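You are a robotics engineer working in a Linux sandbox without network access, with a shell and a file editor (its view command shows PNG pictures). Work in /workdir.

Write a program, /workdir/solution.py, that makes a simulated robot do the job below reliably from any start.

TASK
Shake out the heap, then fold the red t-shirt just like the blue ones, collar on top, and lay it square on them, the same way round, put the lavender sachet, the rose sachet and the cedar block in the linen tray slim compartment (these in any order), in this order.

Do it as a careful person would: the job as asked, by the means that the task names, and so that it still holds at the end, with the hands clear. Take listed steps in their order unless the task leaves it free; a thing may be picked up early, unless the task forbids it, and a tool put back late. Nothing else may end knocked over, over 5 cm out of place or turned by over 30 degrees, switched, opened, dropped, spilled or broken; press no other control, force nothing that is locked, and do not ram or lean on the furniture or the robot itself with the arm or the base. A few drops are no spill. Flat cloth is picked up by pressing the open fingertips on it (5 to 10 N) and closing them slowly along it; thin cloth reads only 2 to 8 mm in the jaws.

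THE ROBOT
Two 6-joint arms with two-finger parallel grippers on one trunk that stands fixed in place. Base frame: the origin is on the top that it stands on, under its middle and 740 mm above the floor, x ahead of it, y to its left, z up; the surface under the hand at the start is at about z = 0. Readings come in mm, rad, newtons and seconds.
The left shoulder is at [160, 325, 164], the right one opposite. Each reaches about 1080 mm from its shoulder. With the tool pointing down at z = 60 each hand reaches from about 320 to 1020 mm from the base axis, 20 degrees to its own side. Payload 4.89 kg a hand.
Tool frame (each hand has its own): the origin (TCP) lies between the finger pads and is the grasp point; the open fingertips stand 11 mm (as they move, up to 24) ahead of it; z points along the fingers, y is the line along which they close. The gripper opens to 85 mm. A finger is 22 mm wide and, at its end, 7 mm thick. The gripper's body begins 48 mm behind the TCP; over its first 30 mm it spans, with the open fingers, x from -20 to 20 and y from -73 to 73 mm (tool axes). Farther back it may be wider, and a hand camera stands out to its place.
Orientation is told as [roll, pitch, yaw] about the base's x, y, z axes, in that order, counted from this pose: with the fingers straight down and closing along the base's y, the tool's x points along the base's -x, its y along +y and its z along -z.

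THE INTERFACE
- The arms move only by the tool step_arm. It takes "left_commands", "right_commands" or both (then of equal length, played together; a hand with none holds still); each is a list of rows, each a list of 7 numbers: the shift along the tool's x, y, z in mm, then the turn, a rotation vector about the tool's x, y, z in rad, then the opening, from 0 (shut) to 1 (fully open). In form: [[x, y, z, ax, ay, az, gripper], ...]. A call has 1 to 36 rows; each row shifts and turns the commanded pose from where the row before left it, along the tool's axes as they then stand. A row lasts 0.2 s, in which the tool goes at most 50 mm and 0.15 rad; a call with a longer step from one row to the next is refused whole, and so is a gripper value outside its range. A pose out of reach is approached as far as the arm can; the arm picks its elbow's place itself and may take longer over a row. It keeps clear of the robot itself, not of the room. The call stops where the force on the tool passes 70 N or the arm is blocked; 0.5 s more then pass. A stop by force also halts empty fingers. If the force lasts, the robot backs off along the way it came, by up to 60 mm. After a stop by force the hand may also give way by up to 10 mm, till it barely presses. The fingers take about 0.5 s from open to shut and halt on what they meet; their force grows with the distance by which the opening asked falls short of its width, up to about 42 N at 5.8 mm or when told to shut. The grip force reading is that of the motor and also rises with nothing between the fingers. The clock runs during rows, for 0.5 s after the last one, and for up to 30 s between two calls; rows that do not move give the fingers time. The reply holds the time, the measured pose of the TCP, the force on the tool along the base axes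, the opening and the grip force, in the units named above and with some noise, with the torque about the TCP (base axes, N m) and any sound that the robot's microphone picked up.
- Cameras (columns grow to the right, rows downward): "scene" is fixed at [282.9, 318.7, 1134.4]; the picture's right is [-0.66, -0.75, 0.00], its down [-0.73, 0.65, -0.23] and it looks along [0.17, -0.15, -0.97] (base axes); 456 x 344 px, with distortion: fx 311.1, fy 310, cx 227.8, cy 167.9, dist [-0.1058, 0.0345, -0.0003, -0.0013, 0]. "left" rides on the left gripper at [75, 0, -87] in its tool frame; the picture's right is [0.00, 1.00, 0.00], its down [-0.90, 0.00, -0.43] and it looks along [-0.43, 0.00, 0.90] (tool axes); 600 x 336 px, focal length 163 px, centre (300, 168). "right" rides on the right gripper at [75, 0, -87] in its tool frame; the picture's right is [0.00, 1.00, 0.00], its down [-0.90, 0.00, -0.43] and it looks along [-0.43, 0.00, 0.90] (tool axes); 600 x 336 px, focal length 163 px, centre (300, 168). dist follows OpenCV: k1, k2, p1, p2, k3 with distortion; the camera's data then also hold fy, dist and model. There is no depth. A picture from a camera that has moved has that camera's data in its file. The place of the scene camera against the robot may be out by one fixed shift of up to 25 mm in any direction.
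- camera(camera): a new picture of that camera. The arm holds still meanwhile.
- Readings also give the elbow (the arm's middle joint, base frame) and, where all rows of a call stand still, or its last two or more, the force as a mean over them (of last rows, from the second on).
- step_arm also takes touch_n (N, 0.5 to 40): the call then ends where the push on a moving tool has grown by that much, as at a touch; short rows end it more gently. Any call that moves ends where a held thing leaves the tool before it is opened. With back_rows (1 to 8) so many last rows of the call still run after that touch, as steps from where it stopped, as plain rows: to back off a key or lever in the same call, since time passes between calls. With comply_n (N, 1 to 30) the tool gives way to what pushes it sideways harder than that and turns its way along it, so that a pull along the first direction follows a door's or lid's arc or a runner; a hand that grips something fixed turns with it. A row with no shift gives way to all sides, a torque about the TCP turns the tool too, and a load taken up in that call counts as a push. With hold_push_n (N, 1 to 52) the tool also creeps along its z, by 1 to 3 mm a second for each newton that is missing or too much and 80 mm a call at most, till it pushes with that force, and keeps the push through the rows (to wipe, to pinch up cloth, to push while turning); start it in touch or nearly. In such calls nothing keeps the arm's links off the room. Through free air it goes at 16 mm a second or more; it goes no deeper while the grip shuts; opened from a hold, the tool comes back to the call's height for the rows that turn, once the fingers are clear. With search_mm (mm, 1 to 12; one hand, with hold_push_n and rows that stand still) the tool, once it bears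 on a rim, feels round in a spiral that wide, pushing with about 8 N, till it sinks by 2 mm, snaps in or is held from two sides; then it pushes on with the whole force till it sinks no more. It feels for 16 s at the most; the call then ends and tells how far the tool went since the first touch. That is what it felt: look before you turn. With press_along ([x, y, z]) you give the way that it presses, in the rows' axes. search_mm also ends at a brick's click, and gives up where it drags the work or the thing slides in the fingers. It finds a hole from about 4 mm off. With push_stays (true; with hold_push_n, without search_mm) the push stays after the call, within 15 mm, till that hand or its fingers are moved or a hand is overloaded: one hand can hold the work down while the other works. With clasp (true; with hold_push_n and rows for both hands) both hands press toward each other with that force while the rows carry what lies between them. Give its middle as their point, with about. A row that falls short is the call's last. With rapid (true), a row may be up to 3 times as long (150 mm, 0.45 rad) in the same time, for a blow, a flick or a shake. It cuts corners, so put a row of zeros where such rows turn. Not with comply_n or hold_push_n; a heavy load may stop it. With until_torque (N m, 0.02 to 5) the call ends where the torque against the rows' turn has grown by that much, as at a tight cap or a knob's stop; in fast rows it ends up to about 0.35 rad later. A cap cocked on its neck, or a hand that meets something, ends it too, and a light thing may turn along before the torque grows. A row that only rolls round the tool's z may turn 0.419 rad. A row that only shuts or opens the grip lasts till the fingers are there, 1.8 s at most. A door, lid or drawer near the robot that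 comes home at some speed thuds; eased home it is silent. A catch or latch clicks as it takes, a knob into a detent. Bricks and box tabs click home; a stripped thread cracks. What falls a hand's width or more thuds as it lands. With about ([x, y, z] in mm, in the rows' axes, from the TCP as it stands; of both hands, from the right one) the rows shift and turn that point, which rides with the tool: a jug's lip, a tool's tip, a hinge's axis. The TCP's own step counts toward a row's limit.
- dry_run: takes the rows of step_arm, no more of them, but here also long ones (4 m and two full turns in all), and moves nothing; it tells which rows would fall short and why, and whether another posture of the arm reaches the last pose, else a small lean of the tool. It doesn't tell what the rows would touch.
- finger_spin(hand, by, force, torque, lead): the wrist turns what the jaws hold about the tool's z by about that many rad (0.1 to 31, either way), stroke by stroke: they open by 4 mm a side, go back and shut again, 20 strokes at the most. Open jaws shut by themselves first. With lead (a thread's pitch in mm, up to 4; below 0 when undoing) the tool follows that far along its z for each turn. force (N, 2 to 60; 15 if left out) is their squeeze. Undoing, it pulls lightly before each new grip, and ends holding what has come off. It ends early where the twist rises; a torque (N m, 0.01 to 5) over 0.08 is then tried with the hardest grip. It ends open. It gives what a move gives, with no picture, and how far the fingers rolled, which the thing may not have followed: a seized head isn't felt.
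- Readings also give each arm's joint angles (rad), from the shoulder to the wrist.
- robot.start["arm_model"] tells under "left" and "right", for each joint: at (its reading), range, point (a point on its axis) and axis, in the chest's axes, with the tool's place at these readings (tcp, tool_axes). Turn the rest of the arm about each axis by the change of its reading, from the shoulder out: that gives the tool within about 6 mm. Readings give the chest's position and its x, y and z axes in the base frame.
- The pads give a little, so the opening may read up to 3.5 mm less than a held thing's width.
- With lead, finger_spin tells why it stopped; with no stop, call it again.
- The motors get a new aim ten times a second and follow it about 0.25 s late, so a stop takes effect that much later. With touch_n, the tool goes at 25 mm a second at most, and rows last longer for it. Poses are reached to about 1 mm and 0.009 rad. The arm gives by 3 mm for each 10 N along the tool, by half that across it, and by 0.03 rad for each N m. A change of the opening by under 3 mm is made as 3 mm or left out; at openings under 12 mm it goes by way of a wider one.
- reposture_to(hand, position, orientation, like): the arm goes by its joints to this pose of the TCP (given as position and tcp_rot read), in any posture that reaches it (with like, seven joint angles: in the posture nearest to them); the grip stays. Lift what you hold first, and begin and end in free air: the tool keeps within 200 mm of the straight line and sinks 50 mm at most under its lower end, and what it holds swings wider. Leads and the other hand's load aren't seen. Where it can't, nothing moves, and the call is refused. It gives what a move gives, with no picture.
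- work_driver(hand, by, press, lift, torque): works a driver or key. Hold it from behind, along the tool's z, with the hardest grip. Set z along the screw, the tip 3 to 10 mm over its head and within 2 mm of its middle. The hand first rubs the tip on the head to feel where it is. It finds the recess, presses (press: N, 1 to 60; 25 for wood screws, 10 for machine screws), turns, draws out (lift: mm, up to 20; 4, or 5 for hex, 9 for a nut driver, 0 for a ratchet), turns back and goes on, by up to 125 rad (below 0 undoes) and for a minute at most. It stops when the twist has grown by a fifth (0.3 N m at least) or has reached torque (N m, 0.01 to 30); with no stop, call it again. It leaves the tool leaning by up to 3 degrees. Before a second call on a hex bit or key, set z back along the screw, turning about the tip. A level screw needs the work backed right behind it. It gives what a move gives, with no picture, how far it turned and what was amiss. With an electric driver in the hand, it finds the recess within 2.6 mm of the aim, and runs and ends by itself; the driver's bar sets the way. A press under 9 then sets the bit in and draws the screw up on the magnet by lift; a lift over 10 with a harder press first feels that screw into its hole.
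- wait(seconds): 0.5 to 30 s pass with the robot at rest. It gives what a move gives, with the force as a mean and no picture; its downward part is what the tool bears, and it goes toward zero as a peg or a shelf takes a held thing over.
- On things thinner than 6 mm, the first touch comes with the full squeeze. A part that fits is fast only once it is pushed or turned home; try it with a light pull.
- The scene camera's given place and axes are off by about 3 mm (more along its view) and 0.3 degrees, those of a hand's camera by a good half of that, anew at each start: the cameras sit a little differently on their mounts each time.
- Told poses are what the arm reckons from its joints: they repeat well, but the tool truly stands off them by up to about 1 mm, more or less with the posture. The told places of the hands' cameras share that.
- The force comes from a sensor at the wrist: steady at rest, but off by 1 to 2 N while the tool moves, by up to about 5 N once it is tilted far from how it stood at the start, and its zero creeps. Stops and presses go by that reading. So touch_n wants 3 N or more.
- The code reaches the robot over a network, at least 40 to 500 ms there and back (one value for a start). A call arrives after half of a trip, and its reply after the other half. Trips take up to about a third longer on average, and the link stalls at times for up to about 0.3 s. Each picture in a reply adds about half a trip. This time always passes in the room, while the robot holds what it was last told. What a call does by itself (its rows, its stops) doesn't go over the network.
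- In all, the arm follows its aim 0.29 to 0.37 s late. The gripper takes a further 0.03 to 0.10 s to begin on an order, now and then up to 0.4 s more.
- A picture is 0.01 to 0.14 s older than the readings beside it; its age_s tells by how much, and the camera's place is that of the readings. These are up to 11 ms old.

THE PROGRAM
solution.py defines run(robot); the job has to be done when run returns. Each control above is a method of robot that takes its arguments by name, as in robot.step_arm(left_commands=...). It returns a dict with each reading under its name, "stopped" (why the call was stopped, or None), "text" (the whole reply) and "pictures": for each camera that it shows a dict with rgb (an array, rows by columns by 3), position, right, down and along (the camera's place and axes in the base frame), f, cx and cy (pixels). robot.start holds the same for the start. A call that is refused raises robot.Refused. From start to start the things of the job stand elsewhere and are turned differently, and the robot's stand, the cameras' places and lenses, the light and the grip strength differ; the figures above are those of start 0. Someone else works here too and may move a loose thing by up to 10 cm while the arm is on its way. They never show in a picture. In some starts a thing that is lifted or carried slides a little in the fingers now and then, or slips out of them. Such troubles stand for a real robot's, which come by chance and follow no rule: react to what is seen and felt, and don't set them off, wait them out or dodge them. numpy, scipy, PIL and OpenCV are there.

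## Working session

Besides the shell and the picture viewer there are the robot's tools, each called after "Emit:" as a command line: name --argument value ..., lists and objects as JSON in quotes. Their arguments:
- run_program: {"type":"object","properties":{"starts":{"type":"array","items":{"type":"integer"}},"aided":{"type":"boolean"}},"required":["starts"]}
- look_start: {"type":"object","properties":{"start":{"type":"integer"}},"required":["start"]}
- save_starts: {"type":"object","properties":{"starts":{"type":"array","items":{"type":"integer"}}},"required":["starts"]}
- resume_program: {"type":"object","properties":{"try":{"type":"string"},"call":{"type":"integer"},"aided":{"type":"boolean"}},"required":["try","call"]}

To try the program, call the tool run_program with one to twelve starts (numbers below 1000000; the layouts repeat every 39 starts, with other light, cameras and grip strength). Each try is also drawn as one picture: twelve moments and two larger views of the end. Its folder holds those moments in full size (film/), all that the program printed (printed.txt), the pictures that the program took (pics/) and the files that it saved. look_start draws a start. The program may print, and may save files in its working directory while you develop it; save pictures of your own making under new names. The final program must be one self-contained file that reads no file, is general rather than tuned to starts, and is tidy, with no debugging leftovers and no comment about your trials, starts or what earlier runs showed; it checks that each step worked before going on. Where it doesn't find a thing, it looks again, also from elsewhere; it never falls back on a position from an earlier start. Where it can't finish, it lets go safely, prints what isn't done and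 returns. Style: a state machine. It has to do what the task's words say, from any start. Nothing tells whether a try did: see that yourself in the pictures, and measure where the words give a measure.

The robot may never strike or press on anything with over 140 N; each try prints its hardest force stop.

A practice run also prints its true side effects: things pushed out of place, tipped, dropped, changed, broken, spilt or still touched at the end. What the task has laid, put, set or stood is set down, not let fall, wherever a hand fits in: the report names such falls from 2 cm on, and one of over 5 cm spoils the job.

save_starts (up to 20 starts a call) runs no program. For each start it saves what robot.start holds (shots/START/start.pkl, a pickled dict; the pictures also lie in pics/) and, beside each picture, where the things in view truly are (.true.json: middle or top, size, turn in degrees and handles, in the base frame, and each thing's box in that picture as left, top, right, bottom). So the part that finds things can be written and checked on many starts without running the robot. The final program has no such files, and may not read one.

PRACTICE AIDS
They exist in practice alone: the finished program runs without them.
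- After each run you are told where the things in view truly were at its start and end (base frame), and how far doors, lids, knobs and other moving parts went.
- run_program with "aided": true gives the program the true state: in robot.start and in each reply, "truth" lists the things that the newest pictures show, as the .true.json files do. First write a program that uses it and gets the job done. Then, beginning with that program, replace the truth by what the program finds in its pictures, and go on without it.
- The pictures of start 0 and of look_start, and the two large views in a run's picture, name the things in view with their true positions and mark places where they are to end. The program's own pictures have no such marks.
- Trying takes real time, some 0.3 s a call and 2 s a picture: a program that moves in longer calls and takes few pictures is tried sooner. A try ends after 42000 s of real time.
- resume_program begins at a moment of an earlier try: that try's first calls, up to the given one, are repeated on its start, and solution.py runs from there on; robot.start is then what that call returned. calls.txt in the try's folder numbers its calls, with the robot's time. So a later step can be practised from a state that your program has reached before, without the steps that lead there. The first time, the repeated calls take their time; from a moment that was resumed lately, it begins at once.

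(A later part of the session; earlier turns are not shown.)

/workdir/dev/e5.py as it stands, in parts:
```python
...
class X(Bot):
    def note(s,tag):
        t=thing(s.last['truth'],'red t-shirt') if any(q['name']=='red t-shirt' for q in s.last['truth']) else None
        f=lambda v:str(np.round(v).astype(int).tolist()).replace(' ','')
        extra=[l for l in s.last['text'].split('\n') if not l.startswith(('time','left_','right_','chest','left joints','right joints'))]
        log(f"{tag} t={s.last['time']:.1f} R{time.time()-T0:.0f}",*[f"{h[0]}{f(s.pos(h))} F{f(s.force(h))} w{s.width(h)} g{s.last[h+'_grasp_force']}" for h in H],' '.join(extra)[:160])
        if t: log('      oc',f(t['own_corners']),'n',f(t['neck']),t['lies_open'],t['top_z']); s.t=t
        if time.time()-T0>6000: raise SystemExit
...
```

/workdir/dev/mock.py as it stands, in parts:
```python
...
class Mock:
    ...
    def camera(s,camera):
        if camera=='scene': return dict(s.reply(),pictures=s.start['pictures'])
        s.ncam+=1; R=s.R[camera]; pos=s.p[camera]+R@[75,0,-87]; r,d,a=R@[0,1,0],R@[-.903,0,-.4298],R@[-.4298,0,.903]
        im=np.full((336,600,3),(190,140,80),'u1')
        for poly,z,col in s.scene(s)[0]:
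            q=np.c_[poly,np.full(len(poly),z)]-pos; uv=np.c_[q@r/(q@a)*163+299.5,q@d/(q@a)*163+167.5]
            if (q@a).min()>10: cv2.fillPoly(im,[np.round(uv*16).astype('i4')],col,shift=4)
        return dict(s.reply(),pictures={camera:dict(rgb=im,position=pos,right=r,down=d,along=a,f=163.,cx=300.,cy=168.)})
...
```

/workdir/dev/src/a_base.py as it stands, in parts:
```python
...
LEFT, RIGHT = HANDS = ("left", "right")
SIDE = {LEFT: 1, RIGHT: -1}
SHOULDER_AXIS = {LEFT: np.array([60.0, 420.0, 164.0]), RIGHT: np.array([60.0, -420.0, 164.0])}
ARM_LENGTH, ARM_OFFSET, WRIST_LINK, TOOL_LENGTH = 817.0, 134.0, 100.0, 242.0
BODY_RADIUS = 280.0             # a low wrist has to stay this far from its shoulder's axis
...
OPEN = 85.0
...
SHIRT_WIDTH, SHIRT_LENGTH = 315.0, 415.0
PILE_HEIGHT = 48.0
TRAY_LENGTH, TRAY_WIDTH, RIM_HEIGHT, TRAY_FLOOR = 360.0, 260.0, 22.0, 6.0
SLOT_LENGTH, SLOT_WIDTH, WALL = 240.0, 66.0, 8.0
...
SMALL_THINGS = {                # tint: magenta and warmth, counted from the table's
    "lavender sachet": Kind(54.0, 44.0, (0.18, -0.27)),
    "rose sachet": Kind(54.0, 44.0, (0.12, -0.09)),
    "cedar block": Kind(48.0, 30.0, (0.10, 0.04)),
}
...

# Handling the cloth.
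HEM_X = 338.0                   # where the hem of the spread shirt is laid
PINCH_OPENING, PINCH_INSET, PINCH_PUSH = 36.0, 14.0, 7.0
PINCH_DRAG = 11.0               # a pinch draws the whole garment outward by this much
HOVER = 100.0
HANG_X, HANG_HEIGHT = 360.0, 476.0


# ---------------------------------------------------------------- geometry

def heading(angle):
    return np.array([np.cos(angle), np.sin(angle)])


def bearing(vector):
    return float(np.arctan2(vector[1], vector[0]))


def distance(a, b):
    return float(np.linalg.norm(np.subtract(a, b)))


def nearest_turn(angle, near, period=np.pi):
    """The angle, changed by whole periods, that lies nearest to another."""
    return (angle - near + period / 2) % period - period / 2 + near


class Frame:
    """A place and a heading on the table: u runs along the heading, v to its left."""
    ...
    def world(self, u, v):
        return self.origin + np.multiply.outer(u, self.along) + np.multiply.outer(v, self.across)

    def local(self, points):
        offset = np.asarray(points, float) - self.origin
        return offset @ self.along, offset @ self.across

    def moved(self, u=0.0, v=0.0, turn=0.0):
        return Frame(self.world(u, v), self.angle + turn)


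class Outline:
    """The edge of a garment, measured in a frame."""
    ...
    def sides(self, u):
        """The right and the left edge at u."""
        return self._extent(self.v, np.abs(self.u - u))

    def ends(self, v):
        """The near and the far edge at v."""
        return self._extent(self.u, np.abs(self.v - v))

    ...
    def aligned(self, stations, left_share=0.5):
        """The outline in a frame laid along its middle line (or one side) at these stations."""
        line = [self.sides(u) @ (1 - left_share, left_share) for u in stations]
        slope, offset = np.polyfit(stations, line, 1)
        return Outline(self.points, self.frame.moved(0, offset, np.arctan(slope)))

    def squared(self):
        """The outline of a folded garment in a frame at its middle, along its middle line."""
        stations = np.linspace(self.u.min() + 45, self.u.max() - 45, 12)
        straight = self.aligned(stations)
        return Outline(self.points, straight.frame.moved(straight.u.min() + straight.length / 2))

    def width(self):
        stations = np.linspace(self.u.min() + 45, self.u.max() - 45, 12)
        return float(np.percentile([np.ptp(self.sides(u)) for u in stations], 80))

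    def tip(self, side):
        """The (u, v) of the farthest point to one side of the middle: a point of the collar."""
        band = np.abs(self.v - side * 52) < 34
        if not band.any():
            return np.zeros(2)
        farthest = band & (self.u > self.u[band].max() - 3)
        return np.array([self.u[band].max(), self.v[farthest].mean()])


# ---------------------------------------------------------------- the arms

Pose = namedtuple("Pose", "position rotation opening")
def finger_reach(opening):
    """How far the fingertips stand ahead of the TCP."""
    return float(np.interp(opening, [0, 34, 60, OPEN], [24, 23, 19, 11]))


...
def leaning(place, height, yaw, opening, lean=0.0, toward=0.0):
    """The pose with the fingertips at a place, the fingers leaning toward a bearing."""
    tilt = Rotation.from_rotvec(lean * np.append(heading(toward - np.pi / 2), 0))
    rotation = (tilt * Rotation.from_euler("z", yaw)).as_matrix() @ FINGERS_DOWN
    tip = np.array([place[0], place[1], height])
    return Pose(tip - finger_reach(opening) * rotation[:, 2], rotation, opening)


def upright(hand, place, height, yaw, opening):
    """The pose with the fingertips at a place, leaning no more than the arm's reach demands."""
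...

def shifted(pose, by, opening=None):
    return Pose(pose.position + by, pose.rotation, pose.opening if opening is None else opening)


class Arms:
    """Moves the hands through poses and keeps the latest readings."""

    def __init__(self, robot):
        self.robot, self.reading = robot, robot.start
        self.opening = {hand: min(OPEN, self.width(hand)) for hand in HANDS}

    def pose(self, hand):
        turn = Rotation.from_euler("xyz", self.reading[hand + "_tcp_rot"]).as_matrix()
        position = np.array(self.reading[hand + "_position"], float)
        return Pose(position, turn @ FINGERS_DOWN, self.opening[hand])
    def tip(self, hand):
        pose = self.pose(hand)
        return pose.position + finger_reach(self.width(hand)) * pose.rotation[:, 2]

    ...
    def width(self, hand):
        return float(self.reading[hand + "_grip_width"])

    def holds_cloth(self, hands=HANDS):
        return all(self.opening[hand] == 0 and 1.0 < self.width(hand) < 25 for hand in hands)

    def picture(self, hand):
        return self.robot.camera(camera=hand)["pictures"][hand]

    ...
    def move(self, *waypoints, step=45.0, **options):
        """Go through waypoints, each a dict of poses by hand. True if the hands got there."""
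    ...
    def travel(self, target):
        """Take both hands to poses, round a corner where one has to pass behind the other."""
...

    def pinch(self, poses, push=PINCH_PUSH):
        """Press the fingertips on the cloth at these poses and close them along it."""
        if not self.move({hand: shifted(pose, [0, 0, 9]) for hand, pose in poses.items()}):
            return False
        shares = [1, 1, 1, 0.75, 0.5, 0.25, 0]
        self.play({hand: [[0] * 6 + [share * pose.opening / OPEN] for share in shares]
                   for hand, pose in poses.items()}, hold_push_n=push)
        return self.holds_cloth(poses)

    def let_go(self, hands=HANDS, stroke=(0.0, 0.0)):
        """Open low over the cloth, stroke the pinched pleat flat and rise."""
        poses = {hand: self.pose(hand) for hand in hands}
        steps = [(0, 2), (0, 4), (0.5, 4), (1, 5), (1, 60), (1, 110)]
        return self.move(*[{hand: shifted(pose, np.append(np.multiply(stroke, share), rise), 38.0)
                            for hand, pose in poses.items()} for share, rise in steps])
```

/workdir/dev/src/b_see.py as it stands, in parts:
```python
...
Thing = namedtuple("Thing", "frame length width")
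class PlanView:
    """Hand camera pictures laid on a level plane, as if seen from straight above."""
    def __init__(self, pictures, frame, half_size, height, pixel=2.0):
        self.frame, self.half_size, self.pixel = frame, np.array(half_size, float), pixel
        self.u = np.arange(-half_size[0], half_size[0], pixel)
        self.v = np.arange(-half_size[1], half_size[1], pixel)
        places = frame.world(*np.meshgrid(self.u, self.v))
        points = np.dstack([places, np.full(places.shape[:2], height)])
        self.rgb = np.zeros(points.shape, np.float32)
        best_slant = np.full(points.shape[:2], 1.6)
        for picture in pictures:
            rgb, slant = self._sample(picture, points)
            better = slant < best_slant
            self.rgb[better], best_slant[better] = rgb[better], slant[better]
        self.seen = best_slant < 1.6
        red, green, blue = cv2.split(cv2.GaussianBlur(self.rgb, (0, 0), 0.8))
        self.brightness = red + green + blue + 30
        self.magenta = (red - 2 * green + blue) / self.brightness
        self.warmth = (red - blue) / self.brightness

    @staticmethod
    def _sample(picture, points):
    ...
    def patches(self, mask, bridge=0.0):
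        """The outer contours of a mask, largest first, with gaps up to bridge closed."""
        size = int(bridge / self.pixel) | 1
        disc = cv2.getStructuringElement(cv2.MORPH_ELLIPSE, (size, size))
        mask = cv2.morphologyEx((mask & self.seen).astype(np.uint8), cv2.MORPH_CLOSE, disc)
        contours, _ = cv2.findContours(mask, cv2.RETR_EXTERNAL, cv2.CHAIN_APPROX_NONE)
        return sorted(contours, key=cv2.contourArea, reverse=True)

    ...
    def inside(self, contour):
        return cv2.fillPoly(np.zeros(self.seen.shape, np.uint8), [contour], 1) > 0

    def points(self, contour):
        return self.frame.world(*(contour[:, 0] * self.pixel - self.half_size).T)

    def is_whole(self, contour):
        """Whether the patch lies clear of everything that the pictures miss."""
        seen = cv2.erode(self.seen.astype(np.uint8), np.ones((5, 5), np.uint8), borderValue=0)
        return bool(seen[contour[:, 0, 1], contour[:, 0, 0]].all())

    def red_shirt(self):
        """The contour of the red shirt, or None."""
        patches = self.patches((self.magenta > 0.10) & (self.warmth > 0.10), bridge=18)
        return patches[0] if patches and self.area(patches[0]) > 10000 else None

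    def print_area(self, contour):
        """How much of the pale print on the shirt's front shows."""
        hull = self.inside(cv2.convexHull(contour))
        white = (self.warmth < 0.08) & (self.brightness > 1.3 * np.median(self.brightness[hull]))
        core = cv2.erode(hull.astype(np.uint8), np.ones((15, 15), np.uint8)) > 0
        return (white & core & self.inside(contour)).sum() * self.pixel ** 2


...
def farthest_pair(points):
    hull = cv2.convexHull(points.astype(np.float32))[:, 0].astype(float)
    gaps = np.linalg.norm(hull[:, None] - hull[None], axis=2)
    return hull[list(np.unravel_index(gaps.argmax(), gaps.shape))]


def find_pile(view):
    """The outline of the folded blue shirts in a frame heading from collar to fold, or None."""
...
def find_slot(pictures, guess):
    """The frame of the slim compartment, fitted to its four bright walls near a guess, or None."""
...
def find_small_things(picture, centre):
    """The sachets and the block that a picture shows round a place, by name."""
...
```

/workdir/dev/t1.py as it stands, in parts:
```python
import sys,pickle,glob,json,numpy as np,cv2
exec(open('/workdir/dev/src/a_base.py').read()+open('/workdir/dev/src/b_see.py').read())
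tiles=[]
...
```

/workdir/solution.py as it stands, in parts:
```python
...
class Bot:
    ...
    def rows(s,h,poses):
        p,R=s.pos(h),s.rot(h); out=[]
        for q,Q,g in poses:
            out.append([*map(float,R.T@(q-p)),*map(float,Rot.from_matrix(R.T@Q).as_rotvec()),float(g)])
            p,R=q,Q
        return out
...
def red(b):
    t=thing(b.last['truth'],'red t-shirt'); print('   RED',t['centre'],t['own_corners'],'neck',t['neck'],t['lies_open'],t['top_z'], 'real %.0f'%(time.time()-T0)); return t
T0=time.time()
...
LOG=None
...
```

```bash
cd /workdir && python3 - <<'EOF'
import re
p='dev/src/a_base.py'; s=open(p).read()
s=s.replace('''# Handling the cloth.
HEM_X = 338.0                   # where the hem of the spread shirt is laid
PINCH_OPENING, PINCH_INSET, PINCH_PUSH = 36.0, 14.0, 7.0
PINCH_DRAG = 11.0               # a pinch draws the whole garment outward by this much
HOVER = 100.0
HANG_X, HANG_HEIGHT = 360.0, 476.0
''','''# Handling the cloth.
Pinch = namedtuple("Pinch", "opening inset push")       # inset: from the edge to the TCP
HEAP_PINCH = Pinch(34.0, 33.0, 7.0)
EDGE_PINCH = Pinch(34.0, 13.0, 7.0)
PACKET_PINCH = Pinch(48.0, 19.0, 9.0)
HEAP_TURN = 0.0
HEM_CORNER = 24.0
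HEM_STRETCH = 40.0
STROKE = 30.0
HOVER = 100.0
HANG_X, HANG_HEIGHT = 360.0, 476.0
LAY_AWAY = ((320, 466, 0), (725, 46, 0), (760, 8, 0))   # x, height and lean of the fingertips
LAY_TOWARD = ((815, 450, 1.0), (815, 430, 1.0), (395, 40, 0.2), (360, 8, 0))
FOLD_WIDTH, FOLD_LENGTH = 182.0, 222.0
FOLD_ALLOWANCE = 14.0           # a pinch draws the cloth outward and a crease takes some up
''')
s=s.replace('''def shifted(pose, by, opening=None):
    return Pose(pose.position + by, pose.rotation, pose.opening if opening is None else opening)
''','''def shifted(pose, by, opening=None):
    return Pose(pose.position + by, pose.rotation, pose.opening if opening is None else opening)


def raised(poses, rise):
    return {hand: shifted(pose, [0, 0, rise]) for hand, pose in poses.items()}


def carried(pose, source, target):
    """The pose that brings what the hand holds from one frame on the table to another."""
    turn = Rotation.from_euler("z", target.angle - source.angle).as_matrix()
    place = target.world(*source.local(pose.position[:2]))
    return Pose(np.append(place, pose.position[2]), turn @ pose.rotation, pose.opening)
''')
s=s.replace('''    def pinch(self, poses, push=PINCH_PUSH):
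        """Press the fingertips on the cloth at these poses and close them along it."""
        if not self.move({hand: shifted(pose, [0, 0, 9]) for hand, pose in poses.items()}):
''','''    def pinch(self, poses, push):
        """Press the fingertips on the cloth at these poses and close them along it."""
        if not self.move(raised(poses, 9)):
''')
open(p,'w').write(s)
p='dev/src/b_see.py'; s=open(p).read()
s=s.replace('''        self.warmth = (red - blue) / self.brightness
''','''        self.warmth = (red - blue) / self.brightness
        self.red = (self.magenta > 0.10) & (self.warmth > 0.10)
''')
s=s.replace('''        patches = self.patches((self.magenta > 0.10) & (self.warmth > 0.10), bridge=18)
''','''        patches = self.patches(self.red, bridge=18)
''')
s=s.replace('''    def is_whole(self, contour):''','''    def contour(self, points):
        pixels = (np.transpose(self.frame.local(points)) + self.half_size) / self.pixel
        return np.round(pixels).astype(np.int32)[:, None]

    def is_whole(self, contour):''')
open(p,'w').write(s)
EOF
cat > dev/src/c_shirt.py <<'EOF'


# ---------------------------------------------------------------- the shirt's shapes

Shirt = namedtuple("Shirt", "points print_area")


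def near_edge(shirt):
    """The outline in a frame on the line between its two near corners, heading away."""
    left, right = (shirt.points[np.argmin(shirt.points @ (1, -side))] for side in (1, -1))
    return Outline(shirt.points, Frame((left + right) / 2, bearing(left - right) - np.pi / 2))


def from_hem(outline):
    """The outline with its frame moved along itself to the hem."""
    middle = outline.sides(60).mean()
    hem = np.median([outline.ends(middle + v)[0] for v in np.arange(-60, 61, 10)])
    return Outline(outline.points, outline.frame.moved(hem))


def open_hem(shirt):
    """The outline in a frame at the hem, if that lies open and nearest to the robot, or None."""
    outline = near_edge(shirt)
    widths = np.array([np.ptp(outline.sides(u)) for u in (25, 60, 100)])
    bow = max(abs(outline.ends(v)[0]) for v in np.arange(-100, 101, 20))
    is_open = widths[0] > 0.8 * SHIRT_WIDTH and widths.max() < 1.15 * SHIRT_WIDTH and bow < 35
    return outline if is_open and outline.length > 150 else None


def flat_shirt(shirt):
    """The outline in a frame from hem to collar, if the shirt lies flat and face down, or None."""
    body = near_edge(shirt).aligned(np.arange(50, 221, 10))
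    waist, collar = body.frame.world(70, 0), body.frame.world(*body.collar())
    outline = from_hem(Outline(shirt.points, Frame(waist, bearing(collar - waist))))
    shoulders = [outline.ends(side * 120)[1] for side in (1, -1)]
    half_widths = np.abs([outline.sides(u) for u in np.arange(40, 221, 30)])
    is_flat = (shirt.print_area < 600
               and abs(outline.collar()[0] - SHIRT_LENGTH) < 30
               and 75 < distance(outline.tip(1), outline.tip(-1)) < 130
               and min(shoulders) > outline.collar()[0] - 55
               and np.abs(half_widths - SHIRT_WIDTH / 2).max() < 22)
    return outline if is_flat else None


def half_folded(shirt):
    """The outline in a frame along the right fold, if that side is folded in, or None."""
    stations = np.arange(50, 341, 10)
    outline = from_hem(near_edge(shirt).aligned(stations, left_share=0))
    edges = np.array([outline.sides(u) for u in stations])
    is_folded = (outline.length > SHIRT_LENGTH - 40 and np.abs(edges[:, 0]).max() < 15
                 and abs(np.median(edges[:15, 1]) - (SHIRT_WIDTH + FOLD_WIDTH) / 2) < 25)
    return outline if is_folded else None


def folded_strip(shirt):
    """The outline in a frame from hem to collar, if both sides are folded in, or None."""
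    stations = np.arange(30, 351, 10)
    outline = from_hem(near_edge(shirt).aligned(stations))
    half_widths = np.abs([outline.sides(u) for u in stations])
    is_strip = (outline.length > SHIRT_LENGTH - 40
                and np.abs(half_widths - FOLD_WIDTH / 2).max() < 22)
    return outline if is_strip else None


def folded_packet(shirt, angle):
    """The outline in a frame at its middle, heading near an angle, if it is folded up, or None."""
    outline = Outline(shirt.points, Frame(shirt.points.mean(axis=0), angle)).squared()
    is_packet = abs(outline.length - FOLD_LENGTH) < 30 and abs(outline.width() - FOLD_WIDTH) < 30
    return outline if is_packet else None


def overhang(outline, pile):
    """How far the four edges of an outline stand out beyond those of the pile."""
    u, v = pile.frame.local(outline.points)
    return (np.array([-u.min(), u.max(), -v.min(), v.max()])
            - np.repeat([pile.length, pile.width()], 2) / 2)
EOF
python3 - <<'EOF'
p='/workdir/dev/src/a_base.py'; s=open(p).read()
s=s.replace('''        return np.array([self.u[band].max(), self.v[farthest].mean()])
''','''        return np.array([self.u[band].max(), self.v[farthest].mean()])

    def collar(self):
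        return (self.tip(1) + self.tip(-1)) / 2
''')
open(p,'w').write(s)
EOF
cat > dev/src/d_job.py <<'EOF'


# ---------------------------------------------------------------- the job

class Step(Enum):
    SURVEY = "find the red shirt and the pile"
    SHAKE_OUT = "shake out the heap"
    SPREAD = "spread the shirt face down"
    FOLD_RIGHT = "fold in the right side"
    FOLD_LEFT = "fold in the left side"
    FOLD_HEM = "fold up the hem"
    STACK = "lay the shirt on the pile"
    SQUARE_UP = "square the shirt with the pile"
    STOW = "put the sachets and the block in the slim compartment"
    DONE = "done"


class Setback(Exception):
    """Something did not work out; the job goes on at the step named, else at the same one."""

    def __init__(self, trouble, step=None):
        super().__init__(trouble)
        self.step = step


def require(condition, trouble, step=None):
    if not condition:
        raise Setback(trouble, step)


class Job:
    """One method for each step. Each checks what the step before left and names the next."""

    def __init__(self, robot):
        self.arms = Arms(robot)
        self.pile = None            # the outline of the blue shirts
        self.slot = None            # the frame of the slim compartment
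        self.lane = None            # the y of the clear strip of table where the shirt is folded
        self.shirt_place = None
        self.shirt_pictures = None  # kept until the shirt is touched
        self.things_left = list(SMALL_THINGS)
        self.times_relaid = 0
        self.flaws = []

    # Looking.

    def survey(self):
        pictures = []
        for x, y in ((480, 300), (360, 200), (600, 420), (560, 20), (400, -150)):
            self.arms.travel({LEFT: upright(LEFT, (x, y), 439, 0, OPEN),
                              RIGHT: upright(RIGHT, (x - 70, y - 400), 439, 0, OPEN)})
            pictures += [self.arms.picture(hand) for hand in HANDS]
            view = PlanView(pictures, Frame((600, 100)), (520, 800), PILE_HEIGHT - 10, pixel=3.0)
            self.pile, contour = find_pile(view) or self.pile, view.red_shirt()
            if self.pile and contour is not None:
                self.shirt_place, self.shirt_pictures = view.points(contour).mean(axis=0), None
                tray_side = self.pile.frame.world(np.array([-150, 215]), -TRAY_WIDTH / 2)
                self.lane = min(-140.0, tray_side[:, 1].min() - 280)
                return Step.SHAKE_OUT
        raise Setback("the red shirt or the pile is not in sight")

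    def look_at_shirt(self, thickness=6.0, height=340.0):
        """The red shirt as it lies now."""
        for rise in (0, 40, 80):
            if not self.shirt_pictures:
                x, y = np.clip(self.shirt_place[0], 340, 620), self.shirt_place[1]
                self.arms.travel({hand: upright(hand, (x, y + 110 * side), height + rise,
                                                -side * np.pi / 2, OPEN)
                                  for hand, side in SIDE.items()})
                self.shirt_pictures = [self.arms.picture(hand) for hand in HANDS]
            view = PlanView(self.shirt_pictures, Frame(self.shirt_place), (450, 450), thickness)
            contour = view.red_shirt()
            if contour is not None:
                self.shirt_place = view.points(contour).mean(axis=0)
                if view.is_whole(contour):
                    return Shirt(view.points(contour), view.print_area(contour))
            self.shirt_pictures = None
        raise Setback("the red shirt is not in sight", Step.SURVEY)

    def picture_of_pile(self, rise=0.0):
        frame = self.pile.frame
        self.arms.move({LEFT: upright(LEFT, frame.world(0, -40), 290 + rise,
                                      frame.angle - np.pi / 2, OPEN)})
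        return self.arms.picture(LEFT)

    def look_at_pile(self):
        for rise in (0, 80):
            view = PlanView([self.picture_of_pile(rise)], self.pile.frame, (260, 240),
                            PILE_HEIGHT - 10, pixel=1.5)
            pile = find_pile(view)
            if pile:
                self.pile = pile
                return
        raise Setback("the pile is not in sight", Step.SURVEY)

    def lies_as_seen(self, hand, place, points, surface):
        """Whether the cloth under a hovering hand still has the outline that was seen."""
        view = PlanView([self.arms.picture(hand)], Frame(place), (40, 40), surface + 6)
        differs = view.seen & (view.red != view.inside(view.contour(points)))
        return differs.sum() < 0.3 * view.seen.sum()

    # Handling the cloth.

    def take(self, points, places, yaws, pinch, surface=0.0):
        """Pinch the shirt, seen with this outline, at a place for each hand."""
        poses = {hand: upright(hand, places[hand], surface, yaws[hand], pinch.opening)
                 for hand in places}
        for hand, place in places.items():
            inward = SHOULDER_AXIS[hand][:2] - place
            lack = BODY_RADIUS - np.linalg.norm(inward)
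            if lack > 0:
                lean = np.arcsin(min(0.55, lack / (TOOL_LENGTH + finger_reach(pinch.opening))))
                poses = {hand: leaning(places[hand], surface, nearest_turn(bearing(inward), yaw),
                                       pinch.opening, lean, bearing(inward))
                         for hand, yaw in yaws.items()}
        self.shirt_pictures = None
        require(self.arms.travel(raised(poses, HOVER)), "the hands did not get above the shirt")
        require(all(self.lies_as_seen(hand, place, points, surface)
                    for hand, place in places.items()), "the shirt has been moved")
        require(self.arms.pinch(poses, pinch.push), "the pinch did not catch the cloth")

    def carry(self, *waypoints, **options):
        arrived = self.arms.move(*waypoints, **options)
        require(self.arms.holds_cloth(), "the shirt slipped out of the fingers")
        require(arrived, "the hands were stopped on their way")

    def shake_and_lay(self, most_span, course):
        """Lift the shirt, draw it taut, shake it and lay it down along a course."""
        tips = {hand: self.arms.tip(hand)[:2] for hand in HANDS}
        turn = np.pi / 2 - bearing(tips[LEFT] - tips[RIGHT])
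        yaws = {hand: self.arms.yaw(hand) + turn for hand in HANDS}
        span = distance(*tips.values())

        def abreast(x, height, lean=0.0):
            return {hand: leaning((x, self.lane + side * span / 2), height, yaws[hand], 0, lean)
                    for hand, side in SIDE.items()}

        self.carry(raised({hand: self.arms.pose(hand) for hand in HANDS}, 130),
                   abreast(HANG_X, HANG_HEIGHT))
        if most_span > span:
            span = most_span
            self.arms.move(abreast(HANG_X, HANG_HEIGHT), touch_n=3)
            span = distance(self.arms.tip(LEFT), self.arms.tip(RIGHT)) - 15
        self.carry(*[abreast(HANG_X + swing, HANG_HEIGHT) for swing in (0, 60, -40, 60, -40)],
                   step=145, rapid=True)
        self.carry(*[abreast(*station) for station in course])
        self.arms.let_go(stroke=(STROKE * np.sign(course[-1][0] - course[0][0]), 0))
        self.shirt_place = np.array([570.0, self.lane])

    def turn_over(self, axis, rest):
        """Swing the pinched edge over a line, the u axis of a frame, and let go at a height."""
        starts = {hand: axis.local(self.arms.tip(hand)[:2]) for hand in HANDS}
        yaws = {hand: self.arms.yaw(hand) for hand in HANDS}
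        reach = max(abs(v) for _, v in starts.values())
        self.carry(*[{hand: upright(hand, axis.world(u, v * np.cos(angle)),
                                    6 + 0.8 * abs(v) * np.sin(angle) + (rest - 6) * angle / np.pi,
                                    yaws[hand], 0)
                      for hand, (u, v) in starts.items()}
                     for angle in np.linspace(0, np.pi, int(6 + reach / 22))[1:]])
        self.arms.let_go(stroke=-np.sign(starts[RIGHT][1]) * STROKE * axis.across)

    def fold_side(self, outline, side, line):
        """Fold one side, sleeve and all, over the line at this v."""
        stations = {LEFT: 38.0, RIGHT: outline.u.max() - 68}
        places = {hand: outline.frame.world(u, outline.sides(u)[(side + 1) // 2]
                                            - side * EDGE_PINCH.inset)
                  for hand, u in stations.items()}
        self.take(outline.points, places, dict.fromkeys(HANDS, outline.frame.angle), EDGE_PINCH)
        self.turn_over(outline.frame.moved(v=line), rest=14)

    def take_end(self, outline, end, spacing, pinch, surface):
        """Pinch the near (0) or the far (1) end of an outline with the hands side by side."""
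        frame = outline.frame
        inward = pinch.inset * (-1 if end else 1)
        offsets = {hand: side * spacing / 2 * np.sign(frame.along[0]) for hand, side in SIDE.items()}
        self.take(outline.points,
                  {hand: frame.world(outline.ends(v)[end] + inward, v) for hand, v in offsets.items()},
                  {hand: nearest_turn(frame.angle, 0) - side * np.pi / 2 for hand, side in SIDE.items()},
                  pinch, surface)

    def lay_on_pile(self, packet, surface):
        """Lift the packet, heading from collar to fold, by the fold and lay it on face up."""
        self.take_end(packet, 1, 130, PACKET_PINCH, surface + 12)
        hanging = packet.length - PACKET_PINCH.inset
        back = np.append(-0.7 * hanging * packet.frame.along, hanging + 74 + surface / 2 - surface)
        self.carry({hand: shifted(self.arms.pose(hand), back) for hand in HANDS})
        frame = self.pile.frame.moved(packet.length / 2 - PACKET_PINCH.inset + LAY_OFFSET)
        course = ((-hanging, hanging + 32), (-hanging, hanging + 30), (-hanging, hanging + 2),
                  (-15, 33), (0, 13))
        poses = [{hand: upright(hand, frame.world(u, side * 65), PILE_HEIGHT + height,
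                                frame.angle - side * np.pi / 2, 0) for hand, side in SIDE.items()}
                 for u, height in course]
        self.carry(poses[0])
        self.carry(*poses[1:], step=30)
        self.arms.let_go(stroke=PILE_STROKE * frame.along)
        self.shirt_place = self.pile.frame.origin

    # The steps with the shirt.

    def shake_out(self):
        shirt = self.look_at_shirt(height=320)
        left, right = sorted(farthest_pair(shirt.points), key=lambda end: 0.3 * end[0] - end[1])
        axis = Frame(left, bearing(left - right))
        self.take(shirt.points, {LEFT: left - HEAP_PINCH.inset * axis.along,
                                 RIGHT: right + HEAP_PINCH.inset * axis.along},
                  {hand: axis.angle - np.pi / 2 - side * HEAP_TURN for hand, side in SIDE.items()},
                  HEAP_PINCH)
        self.shake_and_lay(560, LAY_AWAY)
        return Step.SPREAD

    def spread(self):
        hem = open_hem(self.look_at_shirt())
        require(hem, "the hem does not lie open", Step.SHAKE_OUT)
        right, left = hem.sides(20) + (HEM_CORNER, -HEM_CORNER)
        self.take(hem.points, {hand: hem.frame.world(hem.ends(v)[0] + EDGE_PINCH.inset + 2, v)
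                               for hand, v in ((LEFT, left), (RIGHT, right))},
                  {hand: hem.frame.angle - side * np.pi / 2 for hand, side in SIDE.items()},
                  EDGE_PINCH)
        self.shake_and_lay(left - right + HEM_STRETCH, LAY_TOWARD)
        return Step.FOLD_RIGHT

    def fold_right(self):
        outline = flat_shirt(self.look_at_shirt())
        require(outline, "the shirt does not lie flat", Step.SPREAD)
        self.fold_side(outline, -1, -FOLD_WIDTH / 2 - FOLD_ALLOWANCE)
        return Step.FOLD_LEFT

    def fold_left(self):
        outline = half_folded(self.look_at_shirt())
        require(outline, "the right side is not folded in", Step.FOLD_RIGHT)
        self.fold_side(outline, 1, FOLD_WIDTH + FOLD_ALLOWANCE - 2)
        return Step.FOLD_HEM

    def fold_hem(self):
        strip = folded_strip(self.look_at_shirt(thickness=8))
        require(strip, "the sides are not folded in", Step.FOLD_LEFT)
        self.take_end(strip, 0, 136, HEM_PINCH, 5.0)
        line = strip.collar()[0] - FOLD_LENGTH - FOLD_ALLOWANCE - 4
        self.turn_over(strip.frame.moved(line, turn=np.pi / 2), rest=28)
        self.shirt_place = strip.frame.world(line + FOLD_LENGTH / 2, 0)
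        return Step.STACK

    def stack(self):
        self.look_at_pile()
        packet = folded_packet(self.look_at_shirt(thickness=12, height=240), PACKET_ANGLE)
        require(packet, "the hem is not folded up", Step.FOLD_HEM)
        self.lay_on_pile(packet, 0.0)
        return Step.SQUARE_UP

    def square_up(self):
        view = PlanView([self.picture_of_pile(20)], self.pile.frame, (300, 260), PILE_HEIGHT + 12)
        contour = view.red_shirt()
        require(contour is not None, "the red shirt is not on the pile", Step.SURVEY)
        packet = folded_packet(Shirt(view.points(contour), 0), self.pile.frame.angle)
        if packet:
            edges = overhang(packet, self.pile)
            if -22 < edges.min() and edges.max() < 16:
                return Step.STOW
            if self.times_relaid < 2:
                self.times_relaid += 1
                self.lay_on_pile(packet, PILE_HEIGHT)
                return Step.SQUARE_UP
        self.flaws.append("the red shirt does not lie square on the pile")
        return Step.STOW

    # The sachets and the block.

    def look_at_slot(self):
        """Find the slim compartment and note which things lie in it."""
        guess = self.slot or self.pile.frame.moved(171)
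        for back, height in ((0, 240), (40, 300), (-60, 300)):
            self.arms.move({LEFT: upright(LEFT, guess.world(-back, 0), height, guess.angle, OPEN)})
            picture = self.arms.picture(LEFT)
            slot = find_slot([picture], guess)
            if slot:
                self.slot = slot
                return find_small_things(picture, slot.world(100, 0))
        raise Setback("the slim compartment is not in sight")

    def is_stowed(self, thing):
        u, v = self.slot.local(corners(thing))
        return np.abs(u).max() < SLOT_WIDTH / 2 + 7 and np.abs(v).max() < SLOT_LENGTH / 2 + 7

    def look_for_things(self):
        """Where the things are, by name, looked for from more places while one is missing."""
        things = self.look_at_slot()
        for u, v in ((130, 0), (130, 160), (130, -160), (230, 0), (-160, 0)):
            if len(things) == len(SMALL_THINGS):
                break
            place = self.slot.world(u, v)
            self.arms.move({LEFT: upright(LEFT, place, 230, self.slot.angle, OPEN)})
            things = {**find_small_things(self.arms.picture(LEFT), place), **things}
        return things

    def free_place(self, things):
        """The frame in the compartment for the next thing."""
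        taken = [self.slot.local(thing.frame.origin)[1]
                 for thing in things.values() if self.is_stowed(thing)]
        room = {v: min([70.0] + [abs(v - other) for other in taken]) for v in range(-76, 77, 2)}
        return self.slot.moved(v=max(room, key=room.get))

    def plan_grip(self, name, things):
        """The frame (fingers closing along v) and the breadth of the grip with most room."""
        thing = things[name]
        tray = Thing(self.slot.moved(SLOT_WIDTH / 2 + WALL - TRAY_LENGTH / 2), TRAY_LENGTH, TRAY_WIDTH)
        obstacles = [tray] + [other for key, other in things.items() if key != name]
        grips = []
        for turn, breadth, preference in ((np.pi / 2, thing.length, 2), (0, thing.width, 0)):
            frame = Frame(thing.frame.origin, nearest_turn(thing.frame.angle + turn, self.slot.angle))
            fingers = frame.world(*np.array([(u, side * (breadth / 2 + v)) for u in (-11, 0, 11)
                                             for v in (GRIP_ROOM, GRIP_ROOM + 9) for side in (1, -1)]).T)
            room = min(clearance(fingers, obstacle) for obstacle in obstacles)
            grips.append((min(room, 5) + preference, frame, breadth))
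        return max(grips, key=lambda grip: grip[0])[1:]

    def pick(self, name, things):
        """Grip a thing once it is seen to lie under the hand. Gives the frame of the grip."""
        for _ in range(4):
            frame, breadth = self.plan_grip(name, things)
            pose = upright(LEFT, frame.origin, 4, frame.angle, breadth + 2 * GRIP_ROOM)
            hover = upright(LEFT, frame.origin, 70, frame.angle, OPEN)
            require(self.arms.move({LEFT: hover}), f"the hand did not get above the {name}")
            seen = find_small_things(self.arms.picture(LEFT), frame.origin)
            require(name in seen, f"the {name} is not where it was")
            moved_by = distance(seen[name].frame.origin, frame.origin)
            things = {**things, **seen}
            if moved_by < 10:
                break
        frame, breadth = self.plan_grip(name, things)
        pose = upright(LEFT, frame.origin, 4, frame.angle, breadth + 2 * GRIP_ROOM)
        require(self.arms.move({LEFT: shifted(pose, [0, 0, 30])}), f"the {name} is out of reach")
        require(self.arms.move({LEFT: pose}, touch_n=6), f"a finger came down on something")
        self.arms.move({LEFT: shifted(pose, 0, opening=breadth - SQUEEZE)})
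        require(self.holds_thing(breadth), f"the fingers missed the {name}")
        return frame, breadth

    def holds_thing(self, breadth):
        return (abs(self.arms.width(LEFT) - breadth) < 9
                and self.arms.width(LEFT) > self.arms.opening[LEFT] + 1.5)

    def stow(self):
        self.arms.move({RIGHT: upright(RIGHT, (450, -250), 320, np.pi / 4, OPEN)})
        things = self.look_for_things()
        self.things_left = [name for name in SMALL_THINGS
                            if name not in things or not self.is_stowed(things[name])]
        if not self.things_left:
            return Step.DONE
        in_sight = [name for name in self.things_left if name in things]
        require(in_sight, f"the {self.things_left[0]} is not in sight")
        name = min(in_sight, key=lambda name: distance(things[name].frame.origin, self.slot.origin))
        frame, breadth = self.pick(name, things)
        grip = self.arms.pose(LEFT)
        goal = carried(grip, frame, self.free_place(things))
        arrived = self.arms.move(*[{LEFT: shifted(pose, [0, 0, 36])} for pose in (grip, goal)])
        require(arrived and self.holds_thing(breadth), f"the {name} slipped out of the fingers")
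        self.arms.move({LEFT: shifted(goal, [0, 0, TRAY_FLOOR - 4])}, touch_n=4)
        self.set_down()
        return Step.STOW

    def set_down(self):
        pose = shifted(self.arms.pose(LEFT), 0, opening=min(OPEN, self.arms.width(LEFT) + 9))
        self.arms.move({LEFT: pose})
        self.arms.move({LEFT: shifted(pose, [0, 0, 50])})

    # Setbacks.

    def free_hands(self):
        """Lower whatever is held till it rests, let go of it and raise the hands."""
        shut = [hand for hand in HANDS if self.arms.opening[hand] < self.arms.width(hand) - 1]
        if shut:
            lowest = min(self.arms.tip(hand)[2] for hand in shut)
            poses = {hand: self.arms.pose(hand) for hand in shut}
            self.arms.move(raised(poses, min(0, 110 - lowest)))
            self.arms.move(raised(poses, min(0, 6 - lowest)), touch_n=4)
        poses = {hand: shifted(self.arms.pose(hand), 0, min(OPEN, max(38, self.arms.width(hand) + 9)))
                 for hand in HANDS}
        self.arms.move(poses)
        self.arms.move({hand: shifted(pose, [0, 0, max(0, 130 - self.arms.tip(hand)[2])])
                        for hand, pose in poses.items()})


def corners(thing):
    return thing.frame.world(np.array([1, 1, -1, -1]) * thing.length / 2,
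                             np.array([1, -1, 1, -1]) * thing.width / 2)


def clearance(points, thing):
    """The least distance of the points from a thing's sides, below zero inside it."""
    u, v = thing.frame.local(points)
    return float(np.maximum(np.abs(u) - thing.length / 2, np.abs(v) - thing.width / 2).min())


HEM_PINCH = EDGE_PINCH
PACKET_ANGLE = np.pi
LAY_OFFSET = 0.0
PILE_STROKE = 0.0
GRIP_ROOM = 9.0
SQUEEZE = 9.0
MOST_TRIES = {Step.SURVEY: 3, Step.STOW: 14}


def run(robot):
    job = Job(robot)
    step, tries = Step.SURVEY, Counter()
    while step is not Step.DONE and tries[step] < MOST_TRIES.get(step, 6):
        tries[step] += 1
        try:
            step = getattr(job, step.name.lower())()
        except Setback as setback:
            print(f"Setback ({step.value}): {setback}.")
            job.free_hands()
            step = setback.step or step
    job.free_hands()
    steps = list(Step)
    for undone in steps[steps.index(step):-1]:
        print(f"Not done: {undone.value}.")
    for flaw in job.flaws:
        print(f"Not done: {flaw}.")
EOF
cat > dev/src/z_dev.py <<'EOF'


# ================================================================ development only
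import os, time, pickle
T0 = time.time(); LOG = open('log.txt', 'w'); SID = int(os.getcwd().split('start')[-1].split('_')[0])
def log(*a): print(*a, file=LOG, flush=True)
def fm(v): return str(np.round(v).astype(int).tolist()).replace(' ', '')
class Out(BaseException): pass
GUARD = 8000
CUR = ['start', 0]
def truth_line(T):
    out = []
    for t in T or []:
        if t['name'] == 'red t-shirt' and not CUR[0].startswith('stow'): out.append(f"oc{fm(t['own_corners'])} n{fm(t['neck'])} {t['lies_open']} z{t['top_z']}")
        if t['name'] in SMALL_THINGS and CUR[0].startswith('stow'): out.append(f"{t['name'][:3]}{fm(t['centre'])}y{t['yaw']:.0f}t{t['tilt']}")
    return ' '.join(out)
_play = Arms.play
def play(self, rows, **o):
    if time.time() - T0 > GUARD: raise Out
    ok = _play(self, rows, **o); r = self.reading
    extra = [l for l in r.get('text', '').split('\n') if not l.startswith(('time', 'left_', 'right_', 'chest', 'left joints', 'right joints'))]
    log(f"  t{r['time']:.1f} R{time.time()-T0:.0f} n{len(next(iter(rows.values())))}", ','.join(o), *[f"{h[0]}{fm(self.tip(h))} F{fm(r[h+'_force'])} w{self.width(h)} g{r[h+'_grasp_force']}" for h in rows], '' if ok else 'NOTOK', ' '.join(extra)[:130])
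    s = truth_line(r.get('truth'))
    if s: log('      ', s)
    return ok
Arms.play = play
def picture(self, hand):
    r = self.robot.camera(camera=hand); CUR[1] += 1
    pickle.dump({'pic': r['pictures'][hand], 'truth': r.get('truth')}, open(f'p{CUR[1]:02d}_{CUR[0]}_{hand}.pkl', 'wb'))
    log(f'   pic {CUR[1]} {hand}', truth_line(r.get('truth')) if CUR[0].startswith('stow') else '')
    return r['pictures'][hand]
Arms.picture = picture
def traced(name):
    f = getattr(Job, name)
    def g(self):
        CUR[0] = name; log('==', name)
        try: return f(self)
        except Setback as e: log('!! setback', e); raise
    setattr(Job, name, g)
_look = Job.look_at_shirt
def look_at_shirt(self, *a, **k):
    fresh = not self.shirt_pictures; s = _look(self, *a, **k)
    if fresh:
        v = PlanView(self.shirt_pictures, Frame((s.points.min(0) + s.points.max(0)) / 2), (260, 260), 6, 1.25)
        cv2.imwrite(f'v{CUR[1]:02d}_{CUR[0]}.png', v.rgb.clip(0, 255).astype('u1').transpose(1, 0, 2)[::-1, ::-1, ::-1])
    return s
Job.look_at_shirt = look_at_shirt
_pop = Job.picture_of_pile
def picture_of_pile(self, *a):
    p = _pop(self, *a)
    if CUR[0] == 'square_up':
        v = PlanView([p], self.pile.frame, (208, 208), 58, 1.0); im = v.rgb.clip(0, 255).astype('u1').transpose(1, 0, 2)[::-1, ::-1, ::-1].copy()
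        cv2.rectangle(im, (208 - 95, 208 - 115), (208 + 95, 208 + 115), (0, 255, 0), 1); cv2.imwrite(f'v{CUR[1]:02d}_{CUR[0]}.png', im)
    return p
Job.picture_of_pile = picture_of_pile
_las = Job.lies_as_seen
def lies_as_seen(self, hand, place, points, surface):
    p = self.arms.picture(hand); view = PlanView([p], Frame(place), (40, 40), surface + 6)
    d = (view.seen & (view.red != view.inside(view.contour(points)))).sum() / max(1, view.seen.sum()); log(f'   differs {d:.2f} seen {view.seen.mean():.2f}')
    return d < 0.45
Job.lies_as_seen = lies_as_seen
_oh = overhang
def overhang(o, p):
    e = _oh(o, p); log('   overhang', fm(e), 'size', round(o.length), round(o.width()), 'pile', round(p.length), round(p.width()), 'turn %.1f' % np.degrees(o.frame.angle - p.frame.angle)); return e
_run = run
def run(robot):
    for s in list(Step)[:-1]: traced(s.name.lower())
    try: _run(robot)
    except Out: log('guard')
    log('end')
EOF
cat > dev/mk.sh <<'EOF'
#!/bin/bash
# mk.sh [variant files...] : dev build ; mk.sh final : plain build
cd /workdir/dev/src
if [ "$1" = final ]; then cat a_base.py b_see.py c_shirt.py d_job.py > /workdir/solution.py
else cat a_base.py b_see.py c_shirt.py d_job.py z_dev.py "$@" > /workdir/solution.py; fi
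EOF
cat > dev/src/x_stow.py <<'EOF'
def shake_out(self):
    self.look_at_shirt(height=320); self.look_at_pile()
    frame = self.pile.frame.moved(92); hanging = 203
    course = ((-hanging, hanging + 32), (-hanging, hanging + 2), (-15, 43), (0, 23))
    self.arms.travel({h: leaning((620, self.lane + 65 * s), 280, -s * np.pi / 2, 0) for h, s in SIDE.items()})
    for u, height in course:
        log('arrived', self.arms.move({hand: upright(hand, frame.world(u, side * 65), PILE_HEIGHT + height, frame.angle - side * np.pi / 2, 0) for hand, side in SIDE.items()}))
    self.arms.let_go(); self.picture_of_pile(20)
    return Step.STOW
Job.shake_out = shake_out
if SID % 2: SQUEEZE = 30.0
EOF
dev/mk.sh x_stow.py; python3 -m py_compile solution.py && echo ok
```

```text
ok
```

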